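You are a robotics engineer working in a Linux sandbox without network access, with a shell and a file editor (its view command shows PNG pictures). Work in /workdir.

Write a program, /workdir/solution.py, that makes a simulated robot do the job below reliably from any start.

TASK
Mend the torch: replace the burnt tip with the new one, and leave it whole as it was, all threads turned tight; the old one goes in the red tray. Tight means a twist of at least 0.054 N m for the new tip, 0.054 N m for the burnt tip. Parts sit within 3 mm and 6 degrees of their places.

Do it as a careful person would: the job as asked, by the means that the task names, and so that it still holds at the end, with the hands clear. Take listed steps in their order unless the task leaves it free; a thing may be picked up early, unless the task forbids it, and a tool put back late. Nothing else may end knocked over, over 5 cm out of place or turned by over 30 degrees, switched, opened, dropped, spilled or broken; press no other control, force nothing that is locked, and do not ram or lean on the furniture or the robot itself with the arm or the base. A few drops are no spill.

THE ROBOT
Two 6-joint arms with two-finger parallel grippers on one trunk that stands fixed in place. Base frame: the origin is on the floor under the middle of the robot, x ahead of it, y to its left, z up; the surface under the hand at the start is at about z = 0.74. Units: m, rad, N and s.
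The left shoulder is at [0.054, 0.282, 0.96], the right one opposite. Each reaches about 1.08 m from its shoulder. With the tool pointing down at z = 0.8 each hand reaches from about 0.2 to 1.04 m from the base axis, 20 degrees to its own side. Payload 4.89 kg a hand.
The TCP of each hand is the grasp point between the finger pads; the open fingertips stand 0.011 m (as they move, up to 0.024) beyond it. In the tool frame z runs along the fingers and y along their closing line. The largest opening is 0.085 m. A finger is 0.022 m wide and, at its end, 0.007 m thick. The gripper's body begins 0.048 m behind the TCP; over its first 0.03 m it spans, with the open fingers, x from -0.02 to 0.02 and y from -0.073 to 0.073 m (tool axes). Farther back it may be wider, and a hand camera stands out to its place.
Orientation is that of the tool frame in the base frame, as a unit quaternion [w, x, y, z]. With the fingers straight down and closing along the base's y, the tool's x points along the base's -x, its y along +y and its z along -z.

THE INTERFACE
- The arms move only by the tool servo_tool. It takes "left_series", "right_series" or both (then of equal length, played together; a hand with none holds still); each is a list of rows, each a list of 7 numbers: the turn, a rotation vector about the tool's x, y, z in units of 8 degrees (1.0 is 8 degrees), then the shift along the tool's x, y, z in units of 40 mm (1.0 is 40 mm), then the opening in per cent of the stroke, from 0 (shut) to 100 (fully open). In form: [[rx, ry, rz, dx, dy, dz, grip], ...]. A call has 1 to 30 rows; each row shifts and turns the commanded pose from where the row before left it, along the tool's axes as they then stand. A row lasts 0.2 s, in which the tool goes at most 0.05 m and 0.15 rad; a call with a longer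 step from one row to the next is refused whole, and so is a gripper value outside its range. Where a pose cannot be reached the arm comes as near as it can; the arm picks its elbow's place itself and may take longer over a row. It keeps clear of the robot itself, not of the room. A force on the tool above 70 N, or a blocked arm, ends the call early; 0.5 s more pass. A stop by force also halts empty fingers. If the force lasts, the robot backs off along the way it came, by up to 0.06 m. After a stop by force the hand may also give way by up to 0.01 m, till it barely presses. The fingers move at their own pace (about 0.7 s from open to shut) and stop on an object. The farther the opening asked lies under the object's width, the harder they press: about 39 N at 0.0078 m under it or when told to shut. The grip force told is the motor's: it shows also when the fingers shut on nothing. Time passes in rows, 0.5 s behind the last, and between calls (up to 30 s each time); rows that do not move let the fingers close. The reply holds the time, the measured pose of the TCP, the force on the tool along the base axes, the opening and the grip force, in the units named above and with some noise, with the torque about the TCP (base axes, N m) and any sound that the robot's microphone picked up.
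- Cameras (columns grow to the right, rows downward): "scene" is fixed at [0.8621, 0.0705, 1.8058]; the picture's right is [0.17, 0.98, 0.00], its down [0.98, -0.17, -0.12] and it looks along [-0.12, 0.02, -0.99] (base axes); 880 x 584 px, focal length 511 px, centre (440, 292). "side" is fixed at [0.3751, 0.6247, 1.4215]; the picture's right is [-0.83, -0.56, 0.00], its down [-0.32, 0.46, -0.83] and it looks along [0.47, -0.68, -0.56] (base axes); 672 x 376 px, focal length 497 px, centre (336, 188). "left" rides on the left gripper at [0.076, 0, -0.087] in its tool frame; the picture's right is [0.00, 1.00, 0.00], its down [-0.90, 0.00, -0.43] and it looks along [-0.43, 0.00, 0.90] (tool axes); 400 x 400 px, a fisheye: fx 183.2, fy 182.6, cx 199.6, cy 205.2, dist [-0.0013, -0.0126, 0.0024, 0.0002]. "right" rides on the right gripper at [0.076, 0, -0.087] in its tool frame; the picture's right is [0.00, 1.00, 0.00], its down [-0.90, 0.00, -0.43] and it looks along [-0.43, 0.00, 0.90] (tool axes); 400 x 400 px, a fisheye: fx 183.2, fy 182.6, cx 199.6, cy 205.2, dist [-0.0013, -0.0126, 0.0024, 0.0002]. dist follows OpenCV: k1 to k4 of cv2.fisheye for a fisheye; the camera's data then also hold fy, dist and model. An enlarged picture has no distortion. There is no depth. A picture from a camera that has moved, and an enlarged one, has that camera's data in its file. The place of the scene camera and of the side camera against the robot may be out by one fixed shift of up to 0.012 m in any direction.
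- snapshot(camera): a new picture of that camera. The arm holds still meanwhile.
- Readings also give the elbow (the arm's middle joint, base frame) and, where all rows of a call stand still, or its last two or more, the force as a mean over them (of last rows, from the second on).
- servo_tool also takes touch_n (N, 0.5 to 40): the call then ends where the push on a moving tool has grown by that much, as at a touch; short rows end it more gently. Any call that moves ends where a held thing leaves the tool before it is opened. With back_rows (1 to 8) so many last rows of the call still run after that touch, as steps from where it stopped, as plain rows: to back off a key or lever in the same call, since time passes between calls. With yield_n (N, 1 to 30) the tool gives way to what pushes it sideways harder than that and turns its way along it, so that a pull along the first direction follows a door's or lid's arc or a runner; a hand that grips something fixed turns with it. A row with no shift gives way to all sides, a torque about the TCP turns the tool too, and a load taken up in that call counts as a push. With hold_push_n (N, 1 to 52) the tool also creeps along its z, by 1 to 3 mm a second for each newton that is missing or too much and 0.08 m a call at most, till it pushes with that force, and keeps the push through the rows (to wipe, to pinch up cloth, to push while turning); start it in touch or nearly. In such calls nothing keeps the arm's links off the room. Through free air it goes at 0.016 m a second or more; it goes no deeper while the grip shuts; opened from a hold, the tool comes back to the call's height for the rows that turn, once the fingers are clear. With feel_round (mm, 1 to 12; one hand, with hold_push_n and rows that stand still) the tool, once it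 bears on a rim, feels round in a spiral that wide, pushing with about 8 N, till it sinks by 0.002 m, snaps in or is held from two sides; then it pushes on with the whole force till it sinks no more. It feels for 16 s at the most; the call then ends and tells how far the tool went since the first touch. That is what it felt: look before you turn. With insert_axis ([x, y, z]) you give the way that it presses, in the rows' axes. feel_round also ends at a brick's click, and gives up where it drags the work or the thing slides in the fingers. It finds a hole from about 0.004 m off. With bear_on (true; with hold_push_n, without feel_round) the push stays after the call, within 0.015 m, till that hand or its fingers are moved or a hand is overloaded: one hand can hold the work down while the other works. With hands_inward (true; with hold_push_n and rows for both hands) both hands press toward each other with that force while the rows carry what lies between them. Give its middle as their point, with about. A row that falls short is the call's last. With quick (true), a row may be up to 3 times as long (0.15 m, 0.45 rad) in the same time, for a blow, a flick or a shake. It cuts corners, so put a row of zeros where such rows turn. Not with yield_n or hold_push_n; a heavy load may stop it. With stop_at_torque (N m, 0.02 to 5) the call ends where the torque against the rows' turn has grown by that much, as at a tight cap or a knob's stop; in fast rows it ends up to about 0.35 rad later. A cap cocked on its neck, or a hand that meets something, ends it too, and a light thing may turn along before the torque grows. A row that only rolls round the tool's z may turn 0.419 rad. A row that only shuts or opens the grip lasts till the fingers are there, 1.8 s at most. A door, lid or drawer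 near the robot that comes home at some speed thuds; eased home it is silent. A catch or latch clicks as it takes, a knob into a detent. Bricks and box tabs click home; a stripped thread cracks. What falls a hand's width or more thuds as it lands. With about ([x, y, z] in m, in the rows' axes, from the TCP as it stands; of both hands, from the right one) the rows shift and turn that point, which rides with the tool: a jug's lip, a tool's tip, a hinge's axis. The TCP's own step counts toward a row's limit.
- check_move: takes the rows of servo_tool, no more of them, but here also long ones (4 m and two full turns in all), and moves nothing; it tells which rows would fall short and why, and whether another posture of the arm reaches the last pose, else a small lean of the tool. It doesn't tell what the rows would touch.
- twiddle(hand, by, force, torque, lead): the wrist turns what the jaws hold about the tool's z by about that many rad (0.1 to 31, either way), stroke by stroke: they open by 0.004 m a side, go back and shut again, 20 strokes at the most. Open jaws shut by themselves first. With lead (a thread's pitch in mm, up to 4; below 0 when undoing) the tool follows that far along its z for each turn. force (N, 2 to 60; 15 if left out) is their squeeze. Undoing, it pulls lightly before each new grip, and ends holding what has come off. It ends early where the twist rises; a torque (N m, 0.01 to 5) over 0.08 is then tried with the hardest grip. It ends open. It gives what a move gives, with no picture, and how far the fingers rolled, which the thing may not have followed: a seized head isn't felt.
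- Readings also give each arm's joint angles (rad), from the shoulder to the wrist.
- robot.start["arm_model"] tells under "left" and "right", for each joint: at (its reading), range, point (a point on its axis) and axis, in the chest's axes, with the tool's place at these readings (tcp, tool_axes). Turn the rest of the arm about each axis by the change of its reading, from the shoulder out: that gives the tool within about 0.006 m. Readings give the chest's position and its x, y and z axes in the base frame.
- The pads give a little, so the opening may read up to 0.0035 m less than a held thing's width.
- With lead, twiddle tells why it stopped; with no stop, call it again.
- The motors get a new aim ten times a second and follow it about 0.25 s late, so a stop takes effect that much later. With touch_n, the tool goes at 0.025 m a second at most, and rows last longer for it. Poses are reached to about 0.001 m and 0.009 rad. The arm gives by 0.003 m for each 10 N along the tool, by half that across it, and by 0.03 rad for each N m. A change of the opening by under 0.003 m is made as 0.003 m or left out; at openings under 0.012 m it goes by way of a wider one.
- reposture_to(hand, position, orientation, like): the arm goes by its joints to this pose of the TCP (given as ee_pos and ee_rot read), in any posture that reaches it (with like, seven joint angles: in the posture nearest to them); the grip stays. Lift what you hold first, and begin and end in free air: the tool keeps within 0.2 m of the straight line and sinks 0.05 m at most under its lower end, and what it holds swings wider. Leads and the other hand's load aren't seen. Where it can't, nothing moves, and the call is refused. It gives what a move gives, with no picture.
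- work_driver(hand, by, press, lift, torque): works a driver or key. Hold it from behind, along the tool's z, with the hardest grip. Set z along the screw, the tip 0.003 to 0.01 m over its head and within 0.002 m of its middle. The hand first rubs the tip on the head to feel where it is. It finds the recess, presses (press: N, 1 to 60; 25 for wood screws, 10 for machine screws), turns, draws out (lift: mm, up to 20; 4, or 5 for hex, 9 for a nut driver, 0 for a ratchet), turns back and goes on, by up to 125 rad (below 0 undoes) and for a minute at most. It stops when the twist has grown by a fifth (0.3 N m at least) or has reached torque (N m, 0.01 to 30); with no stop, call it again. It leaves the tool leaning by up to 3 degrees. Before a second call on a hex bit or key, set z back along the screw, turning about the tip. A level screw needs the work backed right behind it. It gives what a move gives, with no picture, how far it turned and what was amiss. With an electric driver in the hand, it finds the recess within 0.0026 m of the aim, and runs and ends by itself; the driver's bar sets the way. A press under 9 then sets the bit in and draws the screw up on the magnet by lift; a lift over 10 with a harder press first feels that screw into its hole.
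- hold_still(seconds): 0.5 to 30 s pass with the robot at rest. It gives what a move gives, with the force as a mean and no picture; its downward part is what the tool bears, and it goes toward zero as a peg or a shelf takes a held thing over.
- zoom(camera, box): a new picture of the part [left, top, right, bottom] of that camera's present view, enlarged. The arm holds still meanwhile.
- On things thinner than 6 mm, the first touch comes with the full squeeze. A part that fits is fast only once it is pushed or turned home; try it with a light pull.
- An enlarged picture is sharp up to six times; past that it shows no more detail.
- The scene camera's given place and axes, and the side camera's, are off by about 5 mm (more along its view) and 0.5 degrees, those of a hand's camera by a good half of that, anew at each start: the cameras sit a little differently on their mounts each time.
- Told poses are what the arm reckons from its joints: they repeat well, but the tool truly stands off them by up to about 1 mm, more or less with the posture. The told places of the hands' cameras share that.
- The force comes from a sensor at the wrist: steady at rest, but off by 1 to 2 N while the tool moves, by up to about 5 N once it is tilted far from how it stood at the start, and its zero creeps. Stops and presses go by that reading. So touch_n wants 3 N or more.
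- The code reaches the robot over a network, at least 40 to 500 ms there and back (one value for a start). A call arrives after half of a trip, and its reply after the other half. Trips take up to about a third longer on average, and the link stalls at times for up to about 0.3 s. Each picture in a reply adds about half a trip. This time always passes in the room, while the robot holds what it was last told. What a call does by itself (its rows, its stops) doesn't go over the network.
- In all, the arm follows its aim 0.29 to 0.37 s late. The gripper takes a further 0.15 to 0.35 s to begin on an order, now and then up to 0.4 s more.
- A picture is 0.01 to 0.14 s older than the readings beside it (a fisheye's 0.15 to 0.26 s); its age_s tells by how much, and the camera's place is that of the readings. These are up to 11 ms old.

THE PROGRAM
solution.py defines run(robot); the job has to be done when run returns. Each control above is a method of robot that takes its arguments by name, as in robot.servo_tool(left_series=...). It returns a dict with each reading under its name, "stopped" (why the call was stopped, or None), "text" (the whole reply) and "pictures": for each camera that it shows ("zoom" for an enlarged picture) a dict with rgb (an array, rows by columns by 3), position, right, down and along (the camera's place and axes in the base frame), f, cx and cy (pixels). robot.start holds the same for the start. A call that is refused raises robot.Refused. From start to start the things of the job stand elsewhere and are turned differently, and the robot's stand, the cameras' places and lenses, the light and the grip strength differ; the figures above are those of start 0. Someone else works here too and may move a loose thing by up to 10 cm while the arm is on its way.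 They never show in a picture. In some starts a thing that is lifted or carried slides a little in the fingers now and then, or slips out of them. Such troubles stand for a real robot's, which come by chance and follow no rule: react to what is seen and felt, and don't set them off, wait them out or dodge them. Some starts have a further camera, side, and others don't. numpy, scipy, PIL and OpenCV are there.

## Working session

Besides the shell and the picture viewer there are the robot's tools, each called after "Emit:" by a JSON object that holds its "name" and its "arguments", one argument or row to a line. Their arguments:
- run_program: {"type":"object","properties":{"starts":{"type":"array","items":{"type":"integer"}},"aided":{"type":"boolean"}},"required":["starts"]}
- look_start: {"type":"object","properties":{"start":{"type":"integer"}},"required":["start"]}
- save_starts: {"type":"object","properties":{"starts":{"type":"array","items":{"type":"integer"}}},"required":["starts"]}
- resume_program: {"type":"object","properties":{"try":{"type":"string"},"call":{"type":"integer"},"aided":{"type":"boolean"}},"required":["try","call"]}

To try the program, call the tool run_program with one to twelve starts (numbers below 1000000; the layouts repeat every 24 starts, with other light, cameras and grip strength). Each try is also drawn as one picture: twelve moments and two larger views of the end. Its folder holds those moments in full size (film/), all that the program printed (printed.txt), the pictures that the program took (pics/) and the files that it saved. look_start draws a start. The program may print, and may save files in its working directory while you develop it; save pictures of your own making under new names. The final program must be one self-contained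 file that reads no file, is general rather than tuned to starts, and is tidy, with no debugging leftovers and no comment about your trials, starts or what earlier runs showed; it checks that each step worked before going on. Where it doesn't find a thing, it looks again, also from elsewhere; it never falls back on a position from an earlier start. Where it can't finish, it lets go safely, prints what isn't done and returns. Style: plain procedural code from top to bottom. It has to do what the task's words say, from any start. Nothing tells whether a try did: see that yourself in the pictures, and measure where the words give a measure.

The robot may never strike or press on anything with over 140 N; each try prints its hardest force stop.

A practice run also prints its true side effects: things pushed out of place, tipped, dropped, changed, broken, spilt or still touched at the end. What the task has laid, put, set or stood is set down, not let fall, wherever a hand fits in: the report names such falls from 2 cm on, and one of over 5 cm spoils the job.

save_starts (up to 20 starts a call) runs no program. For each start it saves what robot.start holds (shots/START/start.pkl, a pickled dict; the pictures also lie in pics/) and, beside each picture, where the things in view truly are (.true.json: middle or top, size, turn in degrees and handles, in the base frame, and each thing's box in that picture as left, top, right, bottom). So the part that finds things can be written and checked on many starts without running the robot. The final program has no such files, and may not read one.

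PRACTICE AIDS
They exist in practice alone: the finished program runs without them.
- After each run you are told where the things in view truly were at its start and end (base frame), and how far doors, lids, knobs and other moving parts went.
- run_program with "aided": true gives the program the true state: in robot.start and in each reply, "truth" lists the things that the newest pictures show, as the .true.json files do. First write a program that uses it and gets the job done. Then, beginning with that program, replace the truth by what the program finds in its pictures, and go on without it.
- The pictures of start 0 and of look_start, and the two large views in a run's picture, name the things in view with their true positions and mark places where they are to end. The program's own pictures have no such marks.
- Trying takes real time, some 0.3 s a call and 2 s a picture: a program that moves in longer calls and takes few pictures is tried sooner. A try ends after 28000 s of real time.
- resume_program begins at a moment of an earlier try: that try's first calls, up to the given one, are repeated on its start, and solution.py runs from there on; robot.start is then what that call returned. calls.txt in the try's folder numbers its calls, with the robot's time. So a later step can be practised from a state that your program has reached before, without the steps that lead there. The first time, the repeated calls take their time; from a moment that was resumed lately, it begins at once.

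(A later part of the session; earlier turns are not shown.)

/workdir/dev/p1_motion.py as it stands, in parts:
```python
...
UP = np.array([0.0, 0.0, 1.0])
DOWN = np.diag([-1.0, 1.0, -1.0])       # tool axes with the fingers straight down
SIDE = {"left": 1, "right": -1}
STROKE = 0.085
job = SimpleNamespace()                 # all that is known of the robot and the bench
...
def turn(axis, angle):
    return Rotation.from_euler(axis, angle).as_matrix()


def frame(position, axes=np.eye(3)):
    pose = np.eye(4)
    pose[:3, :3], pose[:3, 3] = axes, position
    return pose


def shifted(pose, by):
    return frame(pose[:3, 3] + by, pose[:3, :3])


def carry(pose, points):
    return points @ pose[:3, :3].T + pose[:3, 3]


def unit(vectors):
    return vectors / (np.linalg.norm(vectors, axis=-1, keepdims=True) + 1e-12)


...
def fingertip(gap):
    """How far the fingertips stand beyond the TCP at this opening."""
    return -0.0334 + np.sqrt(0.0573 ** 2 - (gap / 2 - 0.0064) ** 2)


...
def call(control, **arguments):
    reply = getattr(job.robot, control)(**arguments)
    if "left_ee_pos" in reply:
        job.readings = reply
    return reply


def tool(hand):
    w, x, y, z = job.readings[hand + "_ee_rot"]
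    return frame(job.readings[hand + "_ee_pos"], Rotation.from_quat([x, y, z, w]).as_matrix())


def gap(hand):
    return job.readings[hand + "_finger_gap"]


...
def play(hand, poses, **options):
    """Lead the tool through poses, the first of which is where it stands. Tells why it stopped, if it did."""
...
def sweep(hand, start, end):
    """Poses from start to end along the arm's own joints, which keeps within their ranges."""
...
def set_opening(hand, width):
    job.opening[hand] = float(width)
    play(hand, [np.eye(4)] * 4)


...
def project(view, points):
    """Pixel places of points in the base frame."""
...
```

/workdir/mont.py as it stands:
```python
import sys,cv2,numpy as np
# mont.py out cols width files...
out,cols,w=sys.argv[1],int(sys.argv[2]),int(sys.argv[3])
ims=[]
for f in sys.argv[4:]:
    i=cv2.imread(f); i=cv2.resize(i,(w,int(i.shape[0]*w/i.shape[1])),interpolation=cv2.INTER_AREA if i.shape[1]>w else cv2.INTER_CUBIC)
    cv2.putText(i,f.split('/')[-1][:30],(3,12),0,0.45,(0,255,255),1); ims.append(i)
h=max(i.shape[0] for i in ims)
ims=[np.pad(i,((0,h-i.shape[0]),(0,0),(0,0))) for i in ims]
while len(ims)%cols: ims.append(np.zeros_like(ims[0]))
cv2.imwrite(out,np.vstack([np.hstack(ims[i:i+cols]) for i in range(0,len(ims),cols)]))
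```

```bash
cd /workdir; ls runs runs/008*; cat runs/008*/printed.txt
```

```text
runs:
003_start15
004_start14
005_start14
006_start14
007_start11
008_start16
008_start17
008_start2
008_start9

runs/008_start16:
calls.txt
film
film.png
pics
printed.txt
solution.py
views.pkl

runs/008_start17:
calls.txt
film
film.png
pics
printed.txt
solution.py
views.pkl

runs/008_start2:
calls.txt
film
film.png
pics
printed.txt
solution.py
views.pkl

runs/008_start9:
calls.txt
film
film.png
pics
printed.txt
solution.py
views.pkl
left None True [0.0005 0.0002 0.0003] [-0.279  0.521  0.332  0.     0.     0.279] [0.279, 0.325, 0.0, 1.426, 1.751, 1.571, 0.279]
left None True [-0.0009 -0.0001 -0.0001] [-2.480e-01  6.770e-01  3.320e-01  6.000e-03  1.000e-03  2.516e+00] [0.248, 0.737, 0.0, 0.789, 1.52, 1.573, 2.515]
left None True [ 0.      0.     -0.0004] [ 0.048  0.632  0.331 -0.008 -0.006  1.875] [-0.049, 0.604, 0.0, 1.016, 1.627, 1.564, 1.876]
left None True [0.0002 0.0005 0.0011] [ 0.078  0.333  0.334  0.006  0.002 -0.082] [-0.079, -0.117, 0.0, 1.915, 1.792, 1.573, -0.08]
right None True [0.0003 0.0003 0.0003] [ 0.28   0.521  0.332  0.     0.    -0.28 ] [0.279, 0.326, 0.0, 1.426, 1.751, 1.571, 0.279]
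right None True [ 0.0002 -0.0008  0.0007] [ 0.246  0.676  0.333  0.     0.    -2.514] [0.246, 0.735, 0.0, 0.792, 1.525, 1.571, 2.517]
right None True [-0.0003  0.0006 -0.0003] [-4.500e-02  6.340e-01  3.320e-01 -1.000e-03 -2.000e-03 -1.874e+00] [-0.045, 0.607, 0.0, 1.009, 1.616, 1.571, 1.874]
right None True [-0.0003  0.0002 -0.0006] [-0.079  0.33   0.331 -0.002  0.002  0.079] [-0.079, -0.12, 0.0, 1.925, 1.806, 1.567, -0.079]
left None True [-0.0001  0.0002 -0.0007] [-0.279  0.52   0.331 -0.002  0.001  0.277] [0.279, 0.325, 0.0, 1.431, 1.756, 1.571, 0.278]
left None True [ 0.0008  0.0006 -0.0007] [-2.46e-01  6.79e-01  3.32e-01  9.00e-03 -2.00e-03  2.52e+00] [0.246, 0.742, 0.0, 0.782, 1.515, 1.569, 2.52]
left None True [ 0.0004 -0.0002  0.0002] [ 4.60e-02  6.34e-01  3.32e-01 -4.00e-03 -1.00e-03  1.87e+00] [-0.045, 0.607, 0.0, 1.007, 1.618, 1.571, 1.871]
left None True [ 0.0001 -0.0009 -0.0011] [ 0.075  0.33   0.33  -0.004  0.002 -0.071] [-0.075, -0.12, 0.0, 1.927, 1.81, 1.573, -0.072]
right None True [ 0.0001  0.     -0.0003] [ 0.279  0.522  0.332  0.002  0.001 -0.281] [0.279, 0.326, 0.0, 1.426, 1.751, 1.571, 0.281]
right None True [-0.0003  0.0006  0.0005] [ 2.490e-01  6.760e-01  3.320e-01 -0.000e+00 -2.000e-03 -2.517e+00] [0.248, 0.735, 0.0, 0.792, 1.525, 1.573, 2.519]
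right None True [ 0.0001  0.     -0.0003] [-0.047  0.634  0.332 -0.002  0.004 -1.874] [-0.047, 0.607, 0.0, 1.009, 1.616, 1.567, 1.874]
right None True [ 0.0002 -0.0003 -0.0009] [-0.074  0.332  0.331  0.001 -0.008  0.07 ] [-0.075, -0.117, 0.0, 1.922, 1.803, 1.578, -0.073]
left None True [-0.0007 -0.0002 -0.0003] [-0.28   0.52   0.332 -0.002  0.001  0.28 ] [0.279, 0.323, 0.0, 1.431, 1.754, 1.571, 0.279]
left None True [ 0.      0.0003 -0.0004] [-0.246  0.678  0.332  0.007 -0.003  2.517] [0.246, 0.738, 0.0, 0.787, 1.52, 1.567, 2.517]
left None True [0.0009 0.0004 0.0001] [ 0.046  0.635  0.332 -0.004  0.002  1.87 ] [-0.045, 0.607, 0.0, 1.007, 1.62, 1.573, 1.869]
left None True [-0.0001 -0.0013  0.0001] [ 0.075  0.33   0.332 -0.004 -0.    -0.069] [-0.075, -0.12, 0.0, 1.923, 1.806, 1.571, -0.068]
right None True [-0.0006 -0.0006 -0.0001] [ 0.278  0.52   0.332 -0.001  0.002 -0.278] [0.278, 0.321, 0.0, 1.431, 1.754, 1.569, 0.278]
right None True [0.0003 0.0012 0.0003] [ 0.25   0.678  0.333  0.004 -0.003 -2.516] [0.25, 0.74, 0.0, 0.784, 1.52, 1.574, 2.515]
right None True [ 0.0002 -0.0003  0.0001] [-4.600e-02  6.330e-01  3.320e-01 -6.000e-03 -1.000e-03 -1.877e+00] [-0.047, 0.606, 0.0, 1.012, 1.621, 1.571, 1.876]
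right None True [-0.0003 -0.0008  0.0005] [-0.082  0.33   0.333  0.     0.004  0.08 ] [-0.082, -0.122, 0.0, 1.923, 1.801, 1.567, -0.08]
left None True [-0.0003  0.0004  0.0006] [-0.279  0.521  0.333  0.     0.     0.279] [0.279, 0.323, 0.0, 1.428, 1.751, 1.571, 0.279]
left None True [ 0.0006 -0.0002  0.0001] [-2.480e-01  6.790e-01  3.330e-01  6.000e-03  1.000e-03  2.516e+00] [0.248, 0.74, 0.0, 0.782, 1.517, 1.571, 2.517]
left None True [-0.0003 -0.0001 -0.0001] [ 0.047  0.632  0.331 -0.008 -0.003  1.875] [-0.047, 0.602, 0.0, 1.018, 1.627, 1.567, 1.874]
left None True [-0.0001  0.0007  0.0008] [ 0.081  0.331  0.333  0.002 -0.002 -0.081] [-0.08, -0.12, 0.0, 1.92, 1.798, 1.569, -0.08]
right None True [ 0.0005 -0.0002 -0.0005] [ 0.279  0.521  0.332  0.     0.    -0.281] [0.279, 0.325, 0.0, 1.429, 1.754, 1.571, 0.279]
right None True [-0.0012  0.0013  0.0002] [ 2.490e-01  6.750e-01  3.320e-01 -2.000e-03  0.000e+00 -2.515e+00] [0.25, 0.731, 0.0, 0.801, 1.532, 1.571, 2.515]
right None True [ 0.0001 -0.0009  0.0003] [-0.047  0.635  0.333  0.003 -0.002 -1.875] [-0.047, 0.611, 0.0, 0.998, 1.606, 1.573, 1.876]
right None True [ 0.0007  0.0003 -0.0011] [-0.079  0.33   0.33  -0.006  0.002  0.079] [-0.079, -0.12, 0.0, 1.925, 1.81, 1.569, -0.079]
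```

```bash
cd /workdir; python3 mont.py /tmp/a.png 4 400 $(ls runs/008_start2/pics/0{0[1-9],[1-9]?}_{left,right,zoom}.png 2>/dev/null | sort)
```

```text
(no output)
```

View /tmp/a.png

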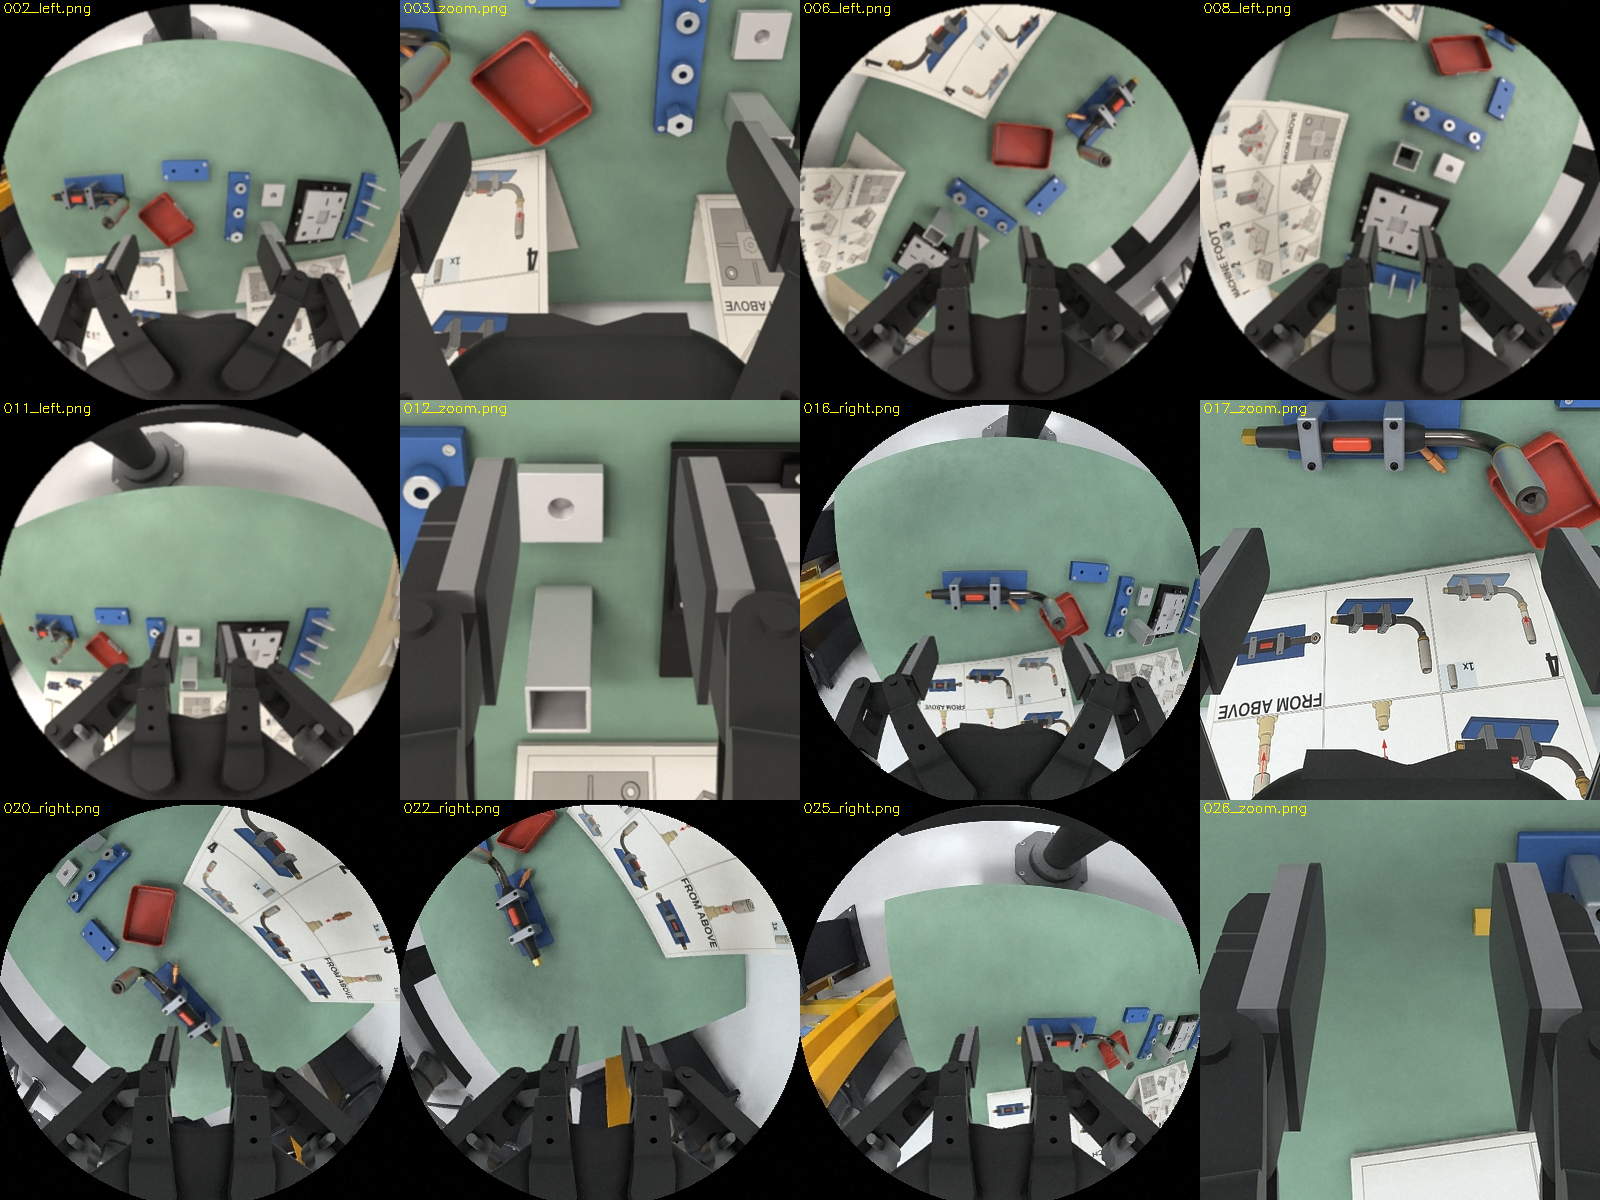

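```bash
cd /workdir/dev && cat > e4.py <<'EOF'
import pickle,time
def run(robot):
    job.robot,job.readings=robot,robot.start
    job.opening={h:STROKE for h in SIDE}
    out=[]
    def keep(r,h,key,tag):
        v=dict(r['pictures'][key]); v['tool']=tool(h); v['gap']=gap(h); v['hand']=h; v['tag']=tag; v['truth']=r.get('truth'); out.append(v); return v
    def zoom(h,P,half,tag):
        v=dict(last[h]); D=tool(h)@np.linalg.inv(v['tool'])
        u=project(v,carry(np.linalg.inv(D),P)); w=half/np.linalg.norm(P-carry(D,v['position']))*183
        keep(call('zoom',camera=h,box=[u[0]-w,u[1]-w,u[0]+w,u[1]+w]),h,'zoom',tag)
    last={}
    for h in SIDE:
        s=SIDE[h]
        for i,(x,y,yaw) in enumerate(((0.62,0.12,0),(0.78,0.10,130),(0.78,0.30,140),(0.42,0.2,140))):
            goal=frame([x,y*s,1.05],turn('z',np.radians(yaw*s))@DOWN)
            play(h,sweep(h,tool(h),goal)+[goal]*2)
            last[h]=keep(call('snapshot',camera=h),h,h,'survey')
        zoom(h,carry(tool(h),np.array([0,0,0.0])),0.055,'fingers')
        set_opening(h,0.04); call('hold_still',seconds=0.5)
        zoom(h,carry(tool(h),np.array([0,0,0.012])),0.032,'fingers')
        job.opening[h]=STROKE
        play(h,sweep(h,tool(h),frame([0.33,0.32*s,1.12],DOWN)))
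    A=np.array([t for t in robot.start['truth'] if t['name']=='torch shroud'][0]['centre']); A[2]=0.904
    h='left' if A[1]>0 else 'right'
    for yaw in (-60,60):
        goal=frame(A+[0,0,0.05],turn('z',np.radians(yaw))@DOWN)
        play(h,sweep(h,tool(h),goal)+[goal]*2); zoom(h,A,0.03,'ring')
    if abs(A[0]-0.735)<0.01:
        for P,R in ((A+[0.076,-0.12,0.1],DOWN),(A+[-0.15,-0.11,-0.0],turn('y',-0.6)@DOWN),(A+[0.046,0.12,0.05],DOWN),(A+[-0.12,0.12,-0.0],turn('y',-0.5)@DOWN)):
            goal=frame(P,R)
            for g in (shifted(tool(h),UP*0.03),goal): play(h,sweep(h,tool(h),g)+[g]*2)
            if P[1]<A[1]: zoom(h,A+[0,-0.12,-0.11],0.14,'torch')
            else: zoom(h,A+[-0.0,0.12,-0.15],0.1,'stand')
    pickle.dump(out,open('views.pkl','wb'))
EOF
cat p1_motion.py e4.py > ../solution.py
```

```text
(no output)
```

Emit:
{"name": "run_program", "arguments": {
  "starts": [13,4,5,6,12,16,17,19,21,20,23,26],
  "aided": true
}}

```text
start 13: the program ran to its end; ended at 96 s after 42 calls; force stops 0; side effects: none; picture: runs/009_start13/film.png
truly, at the start (base frame, m): new tip middle [0.834, 0.003, 0.746], turned 5.0 degrees; torch shroud middle [0.735, 0.02, 0.87], turned -90.0 degrees; red tray top [0.795, 0.14, 0.744], turned -90.0 degrees; round bush middle [0.725, 0.26, 0.759], turned -90.0 degrees; square end piece middle [0.745, 0.345, 0.75], turned -90.0 degrees; round bush middle [0.785, 0.26, 0.759], turned -90.0 degrees; upright square tube middle [0.845, 0.345, 0.785], turned -90.0 degrees; hexagon boss middle [0.845, 0.26, 0.764], turned -90.0 degrees; red tray middle [0.795, 0.14, 0.755], turned -90.0 degrees
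truly, at the end (base frame, m): new tip middle [0.834, 0.003, 0.746], turned 5.0 degrees; torch shroud middle [0.735, 0.02, 0.87], turned -90.0 degrees; red tray top [0.795, 0.14, 0.744], turned -90.0 degrees; round bush middle [0.725, 0.26, 0.759], turned -90.0 degrees; red tray middle [0.795, 0.14, 0.755], turned -90.0 degrees; round bush middle [0.785, 0.26, 0.759], turned -90.0 degrees; square end piece middle [0.745, 0.345, 0.75], turned -90.0 degrees; hexagon boss middle [0.845, 0.26, 0.764], turned -90.0 degrees; upright square tube middle [0.845, 0.345, 0.785], turned -90.0 degrees; leaflet middle [1.029, -0.006, 0.873], turned -84.0 degrees; slotted foot plate middle [0.805, 0.515, 0.758], turned -90.0 degrees

start 4: the program ran to its end; ended at 69 s after 30 calls; force stops 0; side effects: none; picture: runs/009_start4/film.png
truly, at the start (base frame, m): new tip middle [0.583, 0.091, 0.746], turned 22.0 degrees; torch shroud middle [0.585, 0.07, 0.87], turned -90.0 degrees; burnt tip middle [0.585, 0.07, 0.879], turned -90.0 degrees; red tray top [0.47, 0.214, 0.744], turned 91.0 degrees; upright square tube middle [0.695, 0.395, 0.785], turned -90.0 degrees; hexagon boss middle [0.695, 0.31, 0.764], turned -90.0 degrees; square end piece middle [0.595, 0.395, 0.75], turned -90.0 degrees; round bush middle [0.635, 0.31, 0.759], turned -90.0 degrees; slotted foot plate middle [0.655, 0.565, 0.758], turned -90.0 degrees; round bush middle [0.575, 0.31, 0.759], turned -90.0 degrees; leaflet middle [0.934, 0.565, 0.873], turned -90.0 degrees
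truly, at the end (base frame, m): gas diffuser middle [0.585, 0.07, 0.87], turned -90.0 degrees; new tip middle [0.583, 0.091, 0.746], turned 22.0 degrees; torch shroud middle [0.585, 0.07, 0.87], turned -90.0 degrees; burnt tip middle [0.585, 0.07, 0.879], turned -90.0 degrees; red tray top [0.47, 0.214, 0.744], turned 91.0 degrees; red tray middle [0.47, 0.214, 0.755], turned 91.0 degrees; round bush middle [0.575, 0.31, 0.759], turned -90.0 degrees; round bush middle [0.635, 0.31, 0.759], turned -90.0 degrees; leaflet middle [0.863, -0.036, 0.873], turned -93.0 degrees; hexagon boss middle [0.695, 0.31, 0.764], turned -90.0 degrees; upright square tube middle [0.695, 0.395, 0.785], turned -90.0 degrees; square end piece middle [0.595, 0.395, 0.75], turned -90.0 degrees

start 5: the program ran to its end; ended at 61 s after 30 calls; force stops 0; side effects: none; picture: runs/009_start5/film.png
truly, at the start (base frame, m): gas diffuser middle [0.785, 0.02, 0.87], turned -90.0 degrees; new tip middle [0.736, -0.065, 0.75], turned 140.0 degrees; torch shroud middle [0.785, 0.02, 0.87], turned -90.0 degrees; burnt tip middle [0.785, 0.02, 0.879], turned -90.0 degrees; red tray top [0.813, 0.158, 0.744], turned 92.0 degrees; round bush middle [0.775, 0.26, 0.759], turned -90.0 degrees; square end piece middle [0.795, 0.345, 0.75], turned -90.0 degrees; upright square tube middle [0.895, 0.345, 0.785], turned -90.0 degrees; round bush middle [0.835, 0.26, 0.759], turned -90.0 degrees; hexagon boss middle [0.895, 0.26, 0.764], turned -90.0 degrees; slotted foot plate middle [0.855, 0.515, 0.758], turned -90.0 degrees; red tray middle [0.813, 0.158, 0.755], turned 92.0 degrees
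truly, at the end (base frame, m): gas diffuser middle [0.785, 0.02, 0.87], turned -90.0 degrees; new tip middle [0.736, -0.065, 0.75], turned 140.0 degrees; torch shroud middle [0.785, 0.02, 0.87], turned -90.0 degrees; burnt tip middle [0.785, 0.02, 0.879], turned -90.0 degrees; red tray top [0.813, 0.158, 0.744], turned 92.0 degrees; red tray middle [0.813, 0.158, 0.755], turned 92.0 degrees; round bush middle [0.775, 0.26, 0.759], turned -90.0 degrees; round bush middle [0.835, 0.26, 0.759], turned -90.0 degrees; hexagon boss middle [0.895, 0.26, 0.764], turned -90.0 degrees; leaflet middle [1.082, -0.116, 0.873], turned -102.0 degrees; upright square tube middle [0.895, 0.345, 0.785], turned -90.0 degrees; square end piece middle [0.795, 0.345, 0.75], turned -90.0 degrees

start 6: the program ran to its end; ended at 74 s after 30 calls; force stops 0; side effects: none; picture: runs/009_start6/film.png
truly, at the start (base frame, m): new tip middle [0.875, -0.02, 0.754], turned -10.0 degrees; torch shroud middle [0.835, 0.07, 0.87], turned -90.0 degrees; burnt tip middle [0.835, 0.07, 0.879], turned -90.0 degrees; red tray top [0.895, 0.19, 0.744], turned -90.0 degrees; round bush middle [0.825, 0.31, 0.759], turned -90.0 degrees
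truly, at the end (base frame, m): gas diffuser middle [0.835, 0.07, 0.87], turned -90.0 degrees; new tip middle [0.875, -0.02, 0.754], turned -10.0 degrees; torch shroud middle [0.835, 0.07, 0.87], turned -90.0 degrees; burnt tip middle [0.835, 0.07, 0.879], turned -90.0 degrees; red tray top [0.895, 0.19, 0.744], turned -90.0 degrees; red tray middle [0.895, 0.19, 0.755], turned -90.0 degrees; leaflet middle [1.078, -0.071, 0.873], turned -87.0 degrees; round bush middle [0.825, 0.31, 0.759], turned -90.0 degrees; round bush middle [0.885, 0.31, 0.759], turned -90.0 degrees; hexagon boss middle [0.945, 0.31, 0.764], turned -90.0 degrees; upright square tube middle [0.945, 0.395, 0.785], turned -90.0 degrees; square end piece middle [0.845, 0.395, 0.75], turned -90.0 degrees

start 12: the program ran to its end; ended at 58 s after 30 calls; force stops 0; side effects: none; picture: runs/009_start12/film.png
truly, at the start (base frame, m): new tip middle [0.808, 0.171, 0.746], turned -116.0 degrees; torch shroud middle [0.785, 0.02, 0.87], turned -90.0 degrees; red tray top [0.86, 0.066, 0.744], turned -101.0 degrees
truly, at the end (base frame, m): gas diffuser middle [0.785, 0.02, 0.87], turned -90.0 degrees; new tip middle [0.808, 0.171, 0.746], turned -116.0 degrees; torch shroud middle [0.785, 0.02, 0.87], turned -90.0 degrees; burnt tip middle [0.785, 0.02, 0.879], turned -90.0 degrees; red tray top [0.86, 0.066, 0.744], turned -101.0 degrees; red tray middle [0.86, 0.066, 0.755], turned -101.0 degrees; leaflet middle [1.043, -0.055, 0.873], turned -91.0 degrees; round bush middle [0.775, 0.26, 0.759], turned -90.0 degrees; round bush middle [0.835, 0.26, 0.759], turned -90.0 degrees; hexagon boss middle [0.895, 0.26, 0.764], turned -90.0 degrees; upright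 square tube middle [0.895, 0.345, 0.785], turned -90.0 degrees; square end piece middle [0.795, 0.345, 0.75], turned -90.0 degrees

start 16: the program ran to its end; ended at 57 s after 30 calls; force stops 0; side effects: none; picture: runs/009_start16/film.png
truly, at the start (base frame, m): new tip middle [0.584, 0.048, 0.746], turned 34.0 degrees; torch shroud middle [0.535, 0.02, 0.87], turned -90.0 degrees; red tray top [0.403, 0.14, 0.744], turned -100.0 degrees; round bush middle [0.525, 0.26, 0.759], turned -90.0 degrees; round bush middle [0.585, 0.26, 0.759], turned -90.0 degrees; upright square tube middle [0.645, 0.345, 0.785], turned -90.0 degrees; hexagon boss middle [0.645, 0.26, 0.764], turned -90.0 degrees; leaflet middle [0.783, -0.021, 0.873], turned -78.0 degrees; square end piece middle [0.545, 0.345, 0.75], turned -90.0 degrees; red tray middle [0.403, 0.14, 0.755], turned -100.0 degrees
truly, at the end (base frame, m): gas diffuser middle [0.535, 0.02, 0.87], turned -90.0 degrees; new tip middle [0.584, 0.048, 0.746], turned 34.0 degrees; torch shroud middle [0.535, 0.02, 0.87], turned -90.0 degrees; burnt tip middle [0.535, 0.02, 0.879], turned -90.0 degrees; red tray top [0.403, 0.14, 0.744], turned -100.0 degrees; red tray middle [0.403, 0.14, 0.755], turned -100.0 degrees; leaflet middle [0.783, -0.021, 0.873], turned -78.0 degrees; round bush middle [0.525, 0.26, 0.759], turned -90.0 degrees; round bush middle [0.585, 0.26, 0.759], turned -90.0 degrees; hexagon boss middle [0.645, 0.26, 0.764], turned -90.0 degrees; upright square tube middle [0.645, 0.345, 0.785], turned -90.0 degrees; square end piece middle [0.545, 0.345, 0.75], turned -90.0 degrees

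start 17: the program ran to its end; ended at 59 s after 30 calls; force stops 0; side effects: none; picture: runs/009_start17/film.png
truly, at the start (base frame, m): new tip middle [0.744, 0.328, 0.746], turned 9.0 degrees; torch shroud middle [0.835, 0.12, 0.87], turned -90.0 degrees; red tray top [0.725, 0.176, 0.744], turned -73.0 degrees
truly, at the end (base frame, m): gas diffuser middle [0.835, 0.12, 0.87], turned -90.0 degrees; new tip middle [0.744, 0.328, 0.746], turned 9.0 degrees; torch shroud middle [0.835, 0.12, 0.87], turned -90.0 degrees; burnt tip middle [0.835, 0.12, 0.879], turned -90.0 degrees; red tray top [0.725, 0.176, 0.744], turned -73.0 degrees; red tray middle [0.725, 0.176, 0.755], turned -73.0 degrees; round bush middle [0.825, 0.36, 0.759], turned -90.0 degrees; round bush middle [0.885, 0.36, 0.759], turned -90.0 degrees; leaflet middle [1.111, 0.002, 0.873], turned -96.0 degrees; hexagon boss middle [0.945, 0.36, 0.764], turned -90.0 degrees; upright square tube middle [0.945, 0.445, 0.785], turned -90.0 degrees; square end piece middle [0.845, 0.445, 0.75], turned -90.0 degrees

start 19: the program ran to its end; ended at 64 s after 30 calls; force stops 0; side effects: none; picture: runs/009_start19/film.png
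truly, at the start (base frame, m): new tip middle [0.615, 0.263, 0.746], turned -105.0 degrees; torch shroud middle [0.785, 0.12, 0.87], turned -90.0 degrees; burnt tip middle [0.785, 0.12, 0.879], turned -90.0 degrees; red tray top [0.824, 0.235, 0.744], turned -105.0 degrees
truly, at the end (base frame, m): gas diffuser middle [0.785, 0.12, 0.87], turned -90.0 degrees; new tip middle [0.615, 0.263, 0.746], turned -105.0 degrees; torch shroud middle [0.785, 0.12, 0.87], turned -90.0 degrees; burnt tip middle [0.785, 0.12, 0.879], turned -90.0 degrees; red tray top [0.824, 0.235, 0.744], turned -105.0 degrees; red tray middle [0.824, 0.235, 0.755], turned -105.0 degrees; round bush middle [0.775, 0.36, 0.759], turned -90.0 degrees; round bush middle [0.835, 0.36, 0.759], turned -90.0 degrees; hexagon boss middle [0.895, 0.36, 0.764], turned -90.0 degrees; leaflet middle [1.102, 0.047, 0.873], turned -70.0 degrees; upright square tube middle [0.895, 0.445, 0.785], turned -90.0 degrees; square end piece middle [0.795, 0.445, 0.75], turned -90.0 degrees

start 21: the program ran to its end; ended at 59 s after 30 calls; force stops 0; side effects: none; picture: runs/009_start21/film.png
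truly, at the start (base frame, m): new tip middle [0.795, 0.093, 0.746], turned 35.0 degrees; torch shroud middle [0.785, -0.08, 0.87], turned -90.0 degrees; red tray top [0.863, -0.024, 0.744], turned 87.0 degrees; round bush middle [0.775, 0.16, 0.759], turned -90.0 degrees
truly, at the end (base frame, m): gas diffuser middle [0.785, -0.08, 0.87], turned -90.0 degrees; new tip middle [0.795, 0.093, 0.746], turned 35.0 degrees; torch shroud middle [0.785, -0.08, 0.87], turned -90.0 degrees; burnt tip middle [0.785, -0.08, 0.879], turned -90.0 degrees; red tray top [0.863, -0.024, 0.744], turned 87.0 degrees; red tray middle [0.863, -0.024, 0.755], turned 87.0 degrees; round bush middle [0.775, 0.16, 0.759], turned -90.0 degrees; round bush middle [0.835, 0.16, 0.759], turned -90.0 degrees; hexagon boss middle [0.895, 0.16, 0.764], turned -90.0 degrees; leaflet middle [1.111, -0.144, 0.873], turned -86.0 degrees; upright square tube middle [0.895, 0.245, 0.785], turned -90.0 degrees; square end piece middle [0.795, 0.245, 0.75], turned -90.0 degrees

start 20: the program ran to its end; ended at 64 s after 30 calls; force stops 0; side effects: none; picture: runs/009_start20/film.png
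truly, at the start (base frame, m): new tip middle [0.643, -0.118, 0.746], turned -46.0 degrees; torch shroud middle [0.785, -0.08, 0.87], turned -90.0 degrees; red tray top [0.852, 0.014, 0.744], turned 75.0 degrees; round bush middle [0.775, 0.16, 0.759], turned -90.0 degrees
truly, at the end (base frame, m): gas diffuser middle [0.785, -0.08, 0.87], turned -90.0 degrees; new tip middle [0.643, -0.118, 0.746], turned -46.0 degrees; torch shroud middle [0.785, -0.08, 0.87], turned -90.0 degrees; burnt tip middle [0.785, -0.08, 0.879], turned -90.0 degrees; red tray top [0.852, 0.014, 0.744], turned 75.0 degrees; red tray middle [0.852, 0.014, 0.755], turned 75.0 degrees; round bush middle [0.775, 0.16, 0.759], turned -90.0 degrees; round bush middle [0.835, 0.16, 0.759], turned -90.0 degrees; hexagon boss middle [0.895, 0.16, 0.764], turned -90.0 degrees; leaflet middle [1.099, -0.15, 0.873], turned -87.0 degrees; upright square tube middle [0.895, 0.245, 0.785], turned -90.0 degrees; square end piece middle [0.795, 0.245, 0.75], turned -90.0 degrees

start 23: the program ran to its end; ended at 92 s after 42 calls; force stops 0; side effects: none; picture: runs/009_start23/film.png
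truly, at the start (base frame, m): new tip middle [0.644, -0.007, 0.746], turned 176.0 degrees; torch shroud middle [0.735, -0.03, 0.87], turned -90.0 degrees; burnt tip middle [0.735, -0.03, 0.879], turned -90.0 degrees; red tray top [0.806, 0.056, 0.744], turned 50.0 degrees; round bush middle [0.725, 0.21, 0.759], turned -90.0 degrees
truly, at the end (base frame, m): new tip middle [0.644, -0.007, 0.746], turned 176.0 degrees; torch shroud middle [0.735, -0.03, 0.87], turned -90.0 degrees; burnt tip middle [0.735, -0.03, 0.879], turned -90.0 degrees; red tray top [0.806, 0.056, 0.744], turned 50.0 degrees; round bush middle [0.725, 0.21, 0.759], turned -90.0 degrees; red tray middle [0.806, 0.056, 0.755], turned 50.0 degrees; round bush middle [0.785, 0.21, 0.759], turned -90.0 degrees; square end piece middle [0.745, 0.295, 0.75], turned -90.0 degrees; hexagon boss middle [0.845, 0.21, 0.764], turned -90.0 degrees; upright square tube middle [0.845, 0.295, 0.785], turned -90.0 degrees; slotted foot plate middle [0.805, 0.465, 0.758], turned -90.0 degrees

start 26: the program ran to its end; ended at 57 s after 30 calls; force stops 0; side effects: none; picture: runs/009_start26/film.png
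truly, at the start (base frame, m): new tip middle [0.721, -0.09, 0.754], turned -162.0 degrees; torch shroud middle [0.685, -0.03, 0.87], turned -90.0 degrees; burnt tip middle [0.685, -0.03, 0.879], turned -90.0 degrees; red tray top [0.763, 0.041, 0.744], turned -144.0 degrees; round bush middle [0.675, 0.21, 0.759], turned -90.0 degrees; round bush middle [0.735, 0.21, 0.759], turned -90.0 degrees; hexagon boss middle [0.795, 0.21, 0.764], turned -90.0 degrees; square end piece middle [0.695, 0.295, 0.75], turned -90.0 degrees; upright square tube middle [0.795, 0.295, 0.785], turned -90.0 degrees; red tray middle [0.763, 0.041, 0.755], turned -144.0 degrees
truly, at the end (base frame, m): gas diffuser middle [0.685, -0.03, 0.87], turned -90.0 degrees; new tip middle [0.721, -0.09, 0.754], turned -162.0 degrees; torch shroud middle [0.685, -0.03, 0.87], turned -90.0 degrees; burnt tip middle [0.685, -0.03, 0.879], turned -90.0 degrees; red tray top [0.763, 0.041, 0.744], turned -144.0 degrees; red tray middle [0.763, 0.041, 0.755], turned -144.0 degrees; round bush middle [0.675, 0.21, 0.759], turned -90.0 degrees; round bush middle [0.735, 0.21, 0.759], turned -90.0 degrees; hexagon boss middle [0.795, 0.21, 0.764], turned -90.0 degrees; leaflet middle [0.994, -0.14, 0.873], turned -79.0 degrees; upright square tube middle [0.795, 0.295, 0.785], turned -90.0 degrees; square end piece middle [0.695, 0.295, 0.75], turned -90.0 degrees
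```

```bash
cd /workdir
python3 - <<'EOF'
import pickle,cv2,numpy as np
V=pickle.load(open('runs/009_start13/views.pkl','rb'))
W=pickle.load(open('runs/009_start17/views.pkl','rb'))
a=[v['rgb'] for v in V if v['tag'] in('torch','stand')]
b=[v['rgb'] for v in W if v['tag'] in('fingers','ring')][1::1]
b=[b[0],b[2],b[3],[v['rgb'] for v in V if v['tag']=='fingers'][1]]
cv2.imwrite('/tmp/a.png',np.vstack([np.hstack(a),np.hstack(b)])[:,:,::-1])
EOF
```

```text
(no output)
```

View /tmp/a.png

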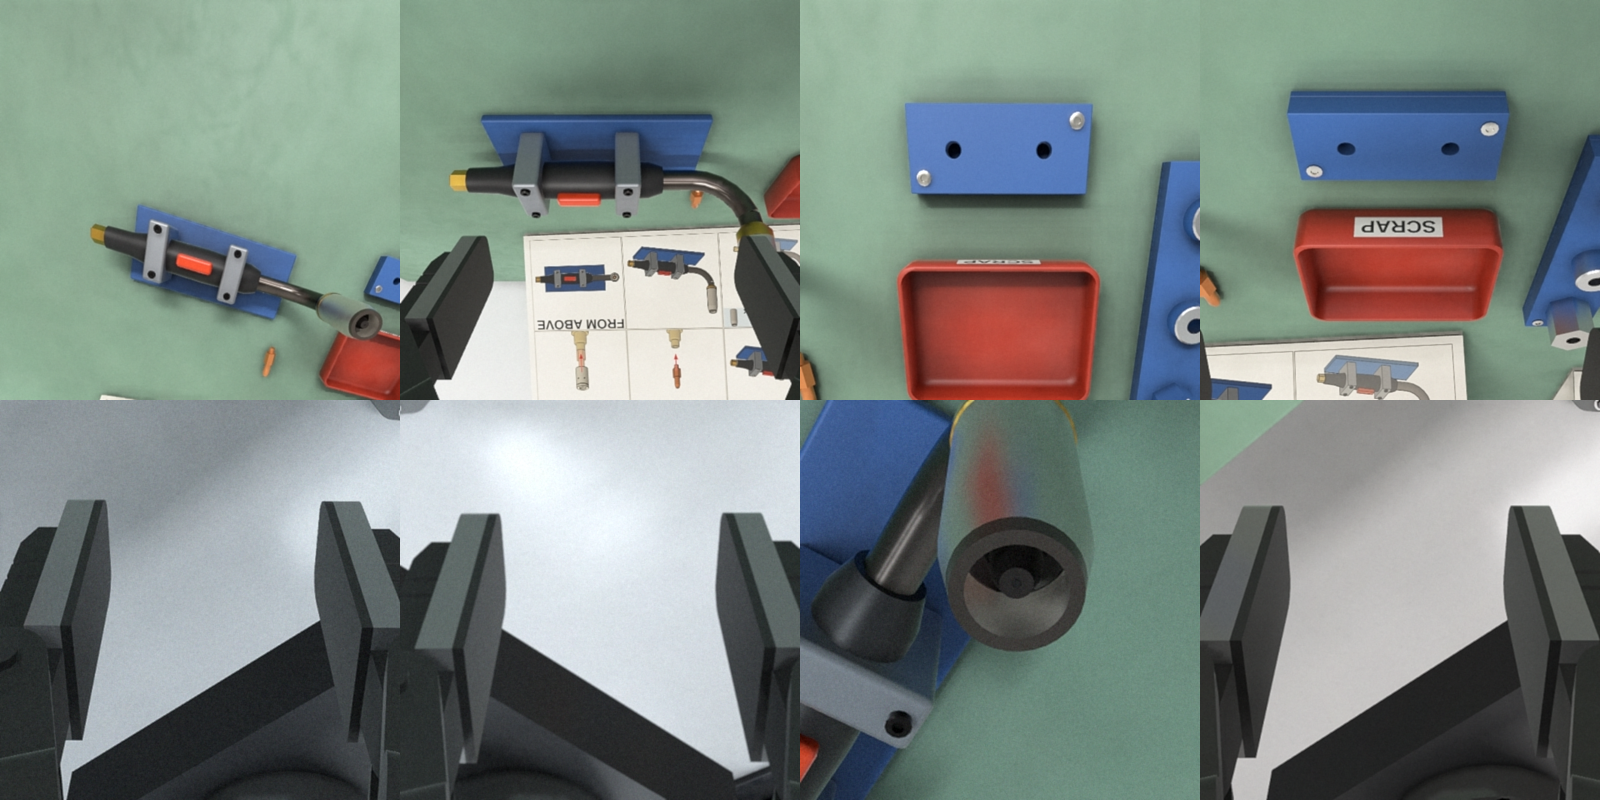

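```bash
cd /workdir/dev && cat > vis0.py <<'EOF'
def sample(image, pixels):
    flat = pixels.reshape(-1, pixels.shape[-2], 2).astype(np.float32)
    return cv2.remap(image, flat, None, cv2.INTER_LINEAR).reshape(*pixels.shape[:-1], *image.shape[2:])


def edge_map(view, blur):
    """Strength and direction of the colour edges in a picture, at a blur given in pixels."""
    image = cv2.GaussianBlur(np.sqrt(view["rgb"].astype(np.float32) / 255), (0, 0), blur)
    dx, dy = (cv2.Sobel(image, -1, *order) * blur / 8 for order in ((1, 0), (0, 1)))
    return np.dstack([(dx * dx).sum(2), (dx * dy).sum(2), (dy * dy).sum(2)])


def edge_match(view, edges, points, tangents):
    """For each point of a model's outline, from 0 to 1: does an edge run there, and that way?"""
    pixels = project(view, points)
    tx, ty = np.moveaxis(unit(project(view, points + 1e-4 * tangents) - pixels), -1, 0)
    xx, xy, yy = np.moveaxis(sample(edges, pixels), -1, 0)
    across = xx * ty * ty - 2 * xy * tx * ty + yy * tx * tx
    strength = np.sqrt(np.maximum(2 * across - xx - yy, 0))
    return strength / (strength + 0.04)


def climb(score, best, spread, rounds=6):
    """Random search for the highest score, narrowing as it goes."""
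    rng = np.random.default_rng(0)
    for _ in range(rounds):
        trials = best + spread * rng.standard_normal((160, len(best)))
        trials[0] = best
        elite = trials[np.argsort(-score(trials))[:14]]
        best, spread = elite[0], 0.35 * spread + 0.75 * elite.std(0)
    return best, score(best[None])[0]


def strokes(*ends, count=8):
    """Points and tangents along straight edges, each given by its two ends."""
    a, b = np.array(ends, float).transpose(1, 0, 2)[:, :, None]
    points = a + np.linspace(0, 1, count)[:, None] * (b - a)
    return points.reshape(-1, 3), np.repeat(unit(b - a)[:, 0], count, 0)
EOF
cat > /tmp/cal.py <<'EOF'
import pickle,glob,sys
exec(open('/workdir/dev/p1_motion.py').read()); exec(open('/workdir/dev/vis0.py').read())
np.set_printoptions(precision=2,suppress=True,linewidth=200)
def pads(g,G):
    w,dz,th,L,dy=G; z=fingertip(g)+dz; y=g/2+dy; E=[]
    for s in(1,-1):
        E+=[((w,s*(y+.002),z),(w,s*(y+th-.001),z)),((-w,s*y,z-.004),(-w,s*y,z-.025)),((-w+.003,s*y,z),(w-.004,s*y,z)),((w,s*(y+th),z-.002),(w,s*(y+th),z-.012))]
    return strokes(*E,count=10)
def cal(v,G):
    P,T=pads(v['gap'],G); R=v['tool'][:3,:3]; P=carry(v['tool'],P); T=T@R.T
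    best=np.zeros(3)
    for mm,sp in((1.5,.003),(.7,.001),(.25,.0004)):
        E=edge_map(v,max(1,mm*1e-3/0.125*v['f']))
        best,sc=climb(lambda d:edge_match(v,E,P-(d@R.T)[:,None],T).mean(1),best,np.full(3,sp),8)
    return best,sc
def geo(v,d,G):
    R=v['tool'][:3,:3]; E=edge_map(v,1.5)
    def sc(X):
        out=[]
        for x in X:
            P,T=pads(v['gap'],[G[0],G[1],x[3],G[3],x[4]]); out.append(edge_match(v,E,(carry(v['tool'],P)-R@x[:3])[None],T@R.T).mean())
        return np.array(out)
    return climb(sc,np.array([*d,G[2],G[4]]),np.full(5,.0003),8)
def ring(views,A):
    t=np.linspace(0,2*np.pi,40,endpoint=False); C=np.c_[np.cos(t),np.sin(t),0*t]; T=np.c_[-np.sin(t),np.cos(t),0*t]
    best=np.array([*A,.009,.0117])
    for mm,sp in((.6,.001),(.2,.0003)):
        Es=[edge_map(v,max(1,mm*1e-3/0.15*v['f'])) for v in views]
        best,sc=climb(lambda X:sum(edge_match(v,E,X[:,None,:3]+X[:,3,None,None]*C,T).mean(1) for v,E in zip(views,Es))/2,best,np.array([sp,sp,sp,sp/3,1e-9]),10)
    return best,sc
if __name__=='__main__':
  G=[.011,0,.0075,.0375,0]
  for f in sorted(glob.glob('/workdir/runs/009*/views.pkl')):
    V=pickle.load(open(f,'rb')); D={}
    A=np.array([t for v in V for t in v['truth'] if t['name']=='torch shroud'][0]['centre']); A[2]=.904
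    rv=[v for v in V if v['tag']=='ring']; h=rv[0]['hand']; s=f.split('/')[-2]+' '
    for v in V:
        if v['tag']=='fingers' and v['hand']==h:
            d,sc=cal(v,G); x,sc2=geo(v,d,G); D[h]=d; s+=f"g{v['gap']} {d*1e3} {sc:.2f} {x[3:]*1e3} {sc2:.2f}| "
    for v in rv: v['position']=v['position']+v['tool'][:3,:3]@D[h]
    b,sc=ring(rv,A); print(s,'ring',(b[:3]-A)*1e3,round(b[3]*1e3,2),round(sc,2))
EOF
python3 /tmp/cal.py
```

```text
009_start12 g0.0851 [ 4.29 -1.1   0.12] 0.66 [7.24 0.49] 0.71| g0.0395 [ 4.83 -1.14 -0.86] 0.69 [7.04 0.24] 0.75|  ring [-0.76  0.19 -0.56] 9.64 0.43
009_start13 g0.0853 [0.44 0.72 1.07] 0.62 [7.39 0.73] 0.69| g0.0403 [0.58 0.59 1.17] 0.67 [7.04 0.26] 0.74|  ring [ 1.04 -0.28 -1.74] 9.67 0.44
009_start16 g0.0853 [0.65 1.73 2.57] 0.62 [7.21 0.59] 0.68| g0.0394 [0.91 1.64 2.85] 0.57 [7.16 0.38] 0.64|  ring [-0.02  0.59 -1.29] 9.63 0.42
009_start17 g0.085 [ 1.1  -2.14 -1.81] 0.65 [7.31 0.63] 0.70| g0.0402 [ 2.96 -2.62 -4.15] 0.70 [7.11 0.2 ] 0.73|  ring [ 0.28  0.53 -1.05] 9.78 0.45
009_start19 g0.0851 [-0.27  0.33  2.84] 0.64 [7.5  0.67] 0.70| g0.0403 [0.64 0.25 2.11] 0.69 [7.13 0.2 ] 0.74|  ring [ 0.07 -0.29 -2.08] 9.73 0.43
009_start20 g0.0851 [ 3.08 -0.54 -3.46] 0.65 [7.3  0.67] 0.71| g0.04 [ 3.88 -0.69 -4.35] 0.73 [7.05 0.19] 0.78|  ring [ 0.73 -0.2   0.91] 9.57 0.42
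009_start21 g0.0851 [ 4.31  1.79 -7.52] 0.68 [7.37 0.45] 0.71| g0.0397 [ 5.23  1.84 -8.48] 0.74 [7.13 0.36] 0.79|  ring [-0.24  0.25 -0.05] 9.62 0.43
009_start23 g0.0853 [3.46 1.28 7.28] 0.62 [7.29 0.54] 0.66| g0.0405 [4.47 1.35 5.7 ] 0.74 [7.22 0.34] 0.79|  ring [ 0.47 -0.7  -1.36] 9.82 0.42
009_start26 g0.0853 [ 5.99 -2.17 -2.58] 0.64 [7.39 0.38] 0.68| g0.0403 [ 6.91 -2.26 -3.5 ] 0.70 [7.13 0.33] 0.76|  ring [ 0.25 -0.14 -0.88] 9.79 0.45
009_start4 g0.0853 [-0.62 -0.18 -2.44] 0.63 [7.41 0.42] 0.68| g0.0405 [ 0.35 -0.12 -3.19] 0.64 [7.09 0.17] 0.68|  ring [ 0.79 -0.18 -1.61] 9.68 0.47
009_start5 g0.085 [0.93 0.26 2.09] 0.66 [7.26 0.37] 0.70| g0.0402 [ 2.35  0.32 -0.22] 0.73 [7.24 0.21] 0.76|  ring [ 0.02 -0.33 -0.36] 9.72 0.42
009_start6 g0.0851 [-1.04  1.3   7.04] 0.59 [7.28 0.52] 0.66| g0.0403 [-0.39  1.16  6.64] 0.69 [7.07 0.22] 0.74|  ring [ 0.04 -0.41 -2.09] 9.7 0.43
```

```bash
cd /workdir/dev && python3 - <<'EOF'
s=open('vis0.py').read()
s=s.replace('''    image = cv2.GaussianBlur(np.sqrt(view["rgb"].astype(np.float32) / 255), (0, 0), blur)
    dx, dy = (cv2.Sobel(image, -1, *order) * blur / 8 for order in ((1, 0), (0, 1)))
''','''    image = cv2.GaussianBlur(view["rgb"].astype(np.float32), (0, 0), blur)
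    light = cv2.GaussianBlur(image.mean(2), (0, 0), 4 * blur + 4)[..., None] + 30
    dx, dy = (cv2.Sobel(image, -1, *order) * blur / 8 / light for order in ((1, 0), (0, 1)))
''').replace("strength + 0.04","strength + 0.06").replace(".astype(np.float32)\n    return cv2.remap",".astype(np.float32) - 0.5\n    return cv2.remap")
open('vis0.py','w').write(s)
EOF
python3 /tmp/cal.py
```

```text
009_start12 g0.0851 [ 4.55 -1.27  0.25] 0.74 [7.29 0.43] 0.78| g0.0395 [ 4.83 -1.24 -0.69] 0.75 [7.01 0.21] 0.82|  ring [-0.34  0.07 -0.79] 9.64 0.52
009_start13 g0.0853 [0.61 0.52 1.12] 0.71 [7.34 0.75] 0.76| g0.0403 [0.67 0.49 1.22] 0.75 [7.05 0.27] 0.81|  ring [ 1.   -0.26 -1.65] 9.67 0.52
009_start16 g0.0853 [0.85 1.51 2.55] 0.71 [7.16 0.54] 0.76| g0.0394 [0.87 1.6  3.09] 0.66 [6.88 0.19] 0.72|  ring [-0.85  0.82 -0.69] 9.63 0.49
009_start17 g0.085 [ 1.35 -2.45 -2.15] 0.73 [7.25 0.46] 0.77| g0.0402 [ 3.01 -2.72 -4.05] 0.77 [7.11 0.2 ] 0.80|  ring [-0.01  0.58 -0.73] 9.79 0.53
009_start19 g0.0851 [-0.12  0.14  2.91] 0.73 [7.43 0.5 ] 0.77| g0.0403 [0.67 0.16 2.23] 0.77 [7.05 0.21] 0.81|  ring [ 0.01 -0.29 -1.94] 9.76 0.52
009_start20 g0.0851 [ 3.25 -0.73 -3.31] 0.73 [7.29 0.54] 0.78| g0.04 [ 3.91 -0.78 -4.18] 0.79 [7.04 0.17] 0.83|  ring [ 0.87 -0.18  0.82] 9.6 0.51
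009_start21 g0.0851 [ 4.48  1.62 -7.36] 0.75 [7.37 0.38] 0.77| g0.0397 [ 5.26  1.75 -8.35] 0.80 [6.95 0.38] 0.85|  ring [-0.2   0.24 -0.05] 9.64 0.52
009_start23 g0.0853 [3.61 1.08 7.38] 0.71 [7.26 0.58] 0.75| g0.0405 [4.31 1.2  6.14] 0.80 [7.19 0.25] 0.85|  ring [ 0.41 -0.69 -1.35] 9.78 0.51
009_start26 g0.0853 [ 6.15 -2.36 -2.54] 0.72 [7.39 0.39] 0.76| g0.0403 [ 6.99 -2.3  -3.54] 0.77 [6.92 0.28] 0.83|  ring [ 0.17 -0.18 -0.69] 9.79 0.53
009_start4 g0.0853 [-0.43 -0.37 -2.42] 0.71 [7.47 0.66] 0.76| g0.0405 [ 0.42 -0.19 -3.12] 0.72 [7.04 0.15] 0.76|  ring [ 0.39 -0.13 -1.08] 9.67 0.53
009_start5 g0.085 [1.12 0.07 2.2 ] 0.74 [7.4  0.52] 0.78| g0.0402 [ 2.37  0.23 -0.05] 0.79 [7.09 0.08] 0.82|  ring [-0.03 -0.35 -0.34] 9.7 0.51
009_start6 g0.0851 [-0.86  1.13  7.23] 0.70 [7.28 0.64] 0.75| g0.0403 [-0.36  1.07  6.81] 0.76 [7.   0.28] 0.81|  ring [-0.02 -0.41 -2.07] 9.72 0.52
```

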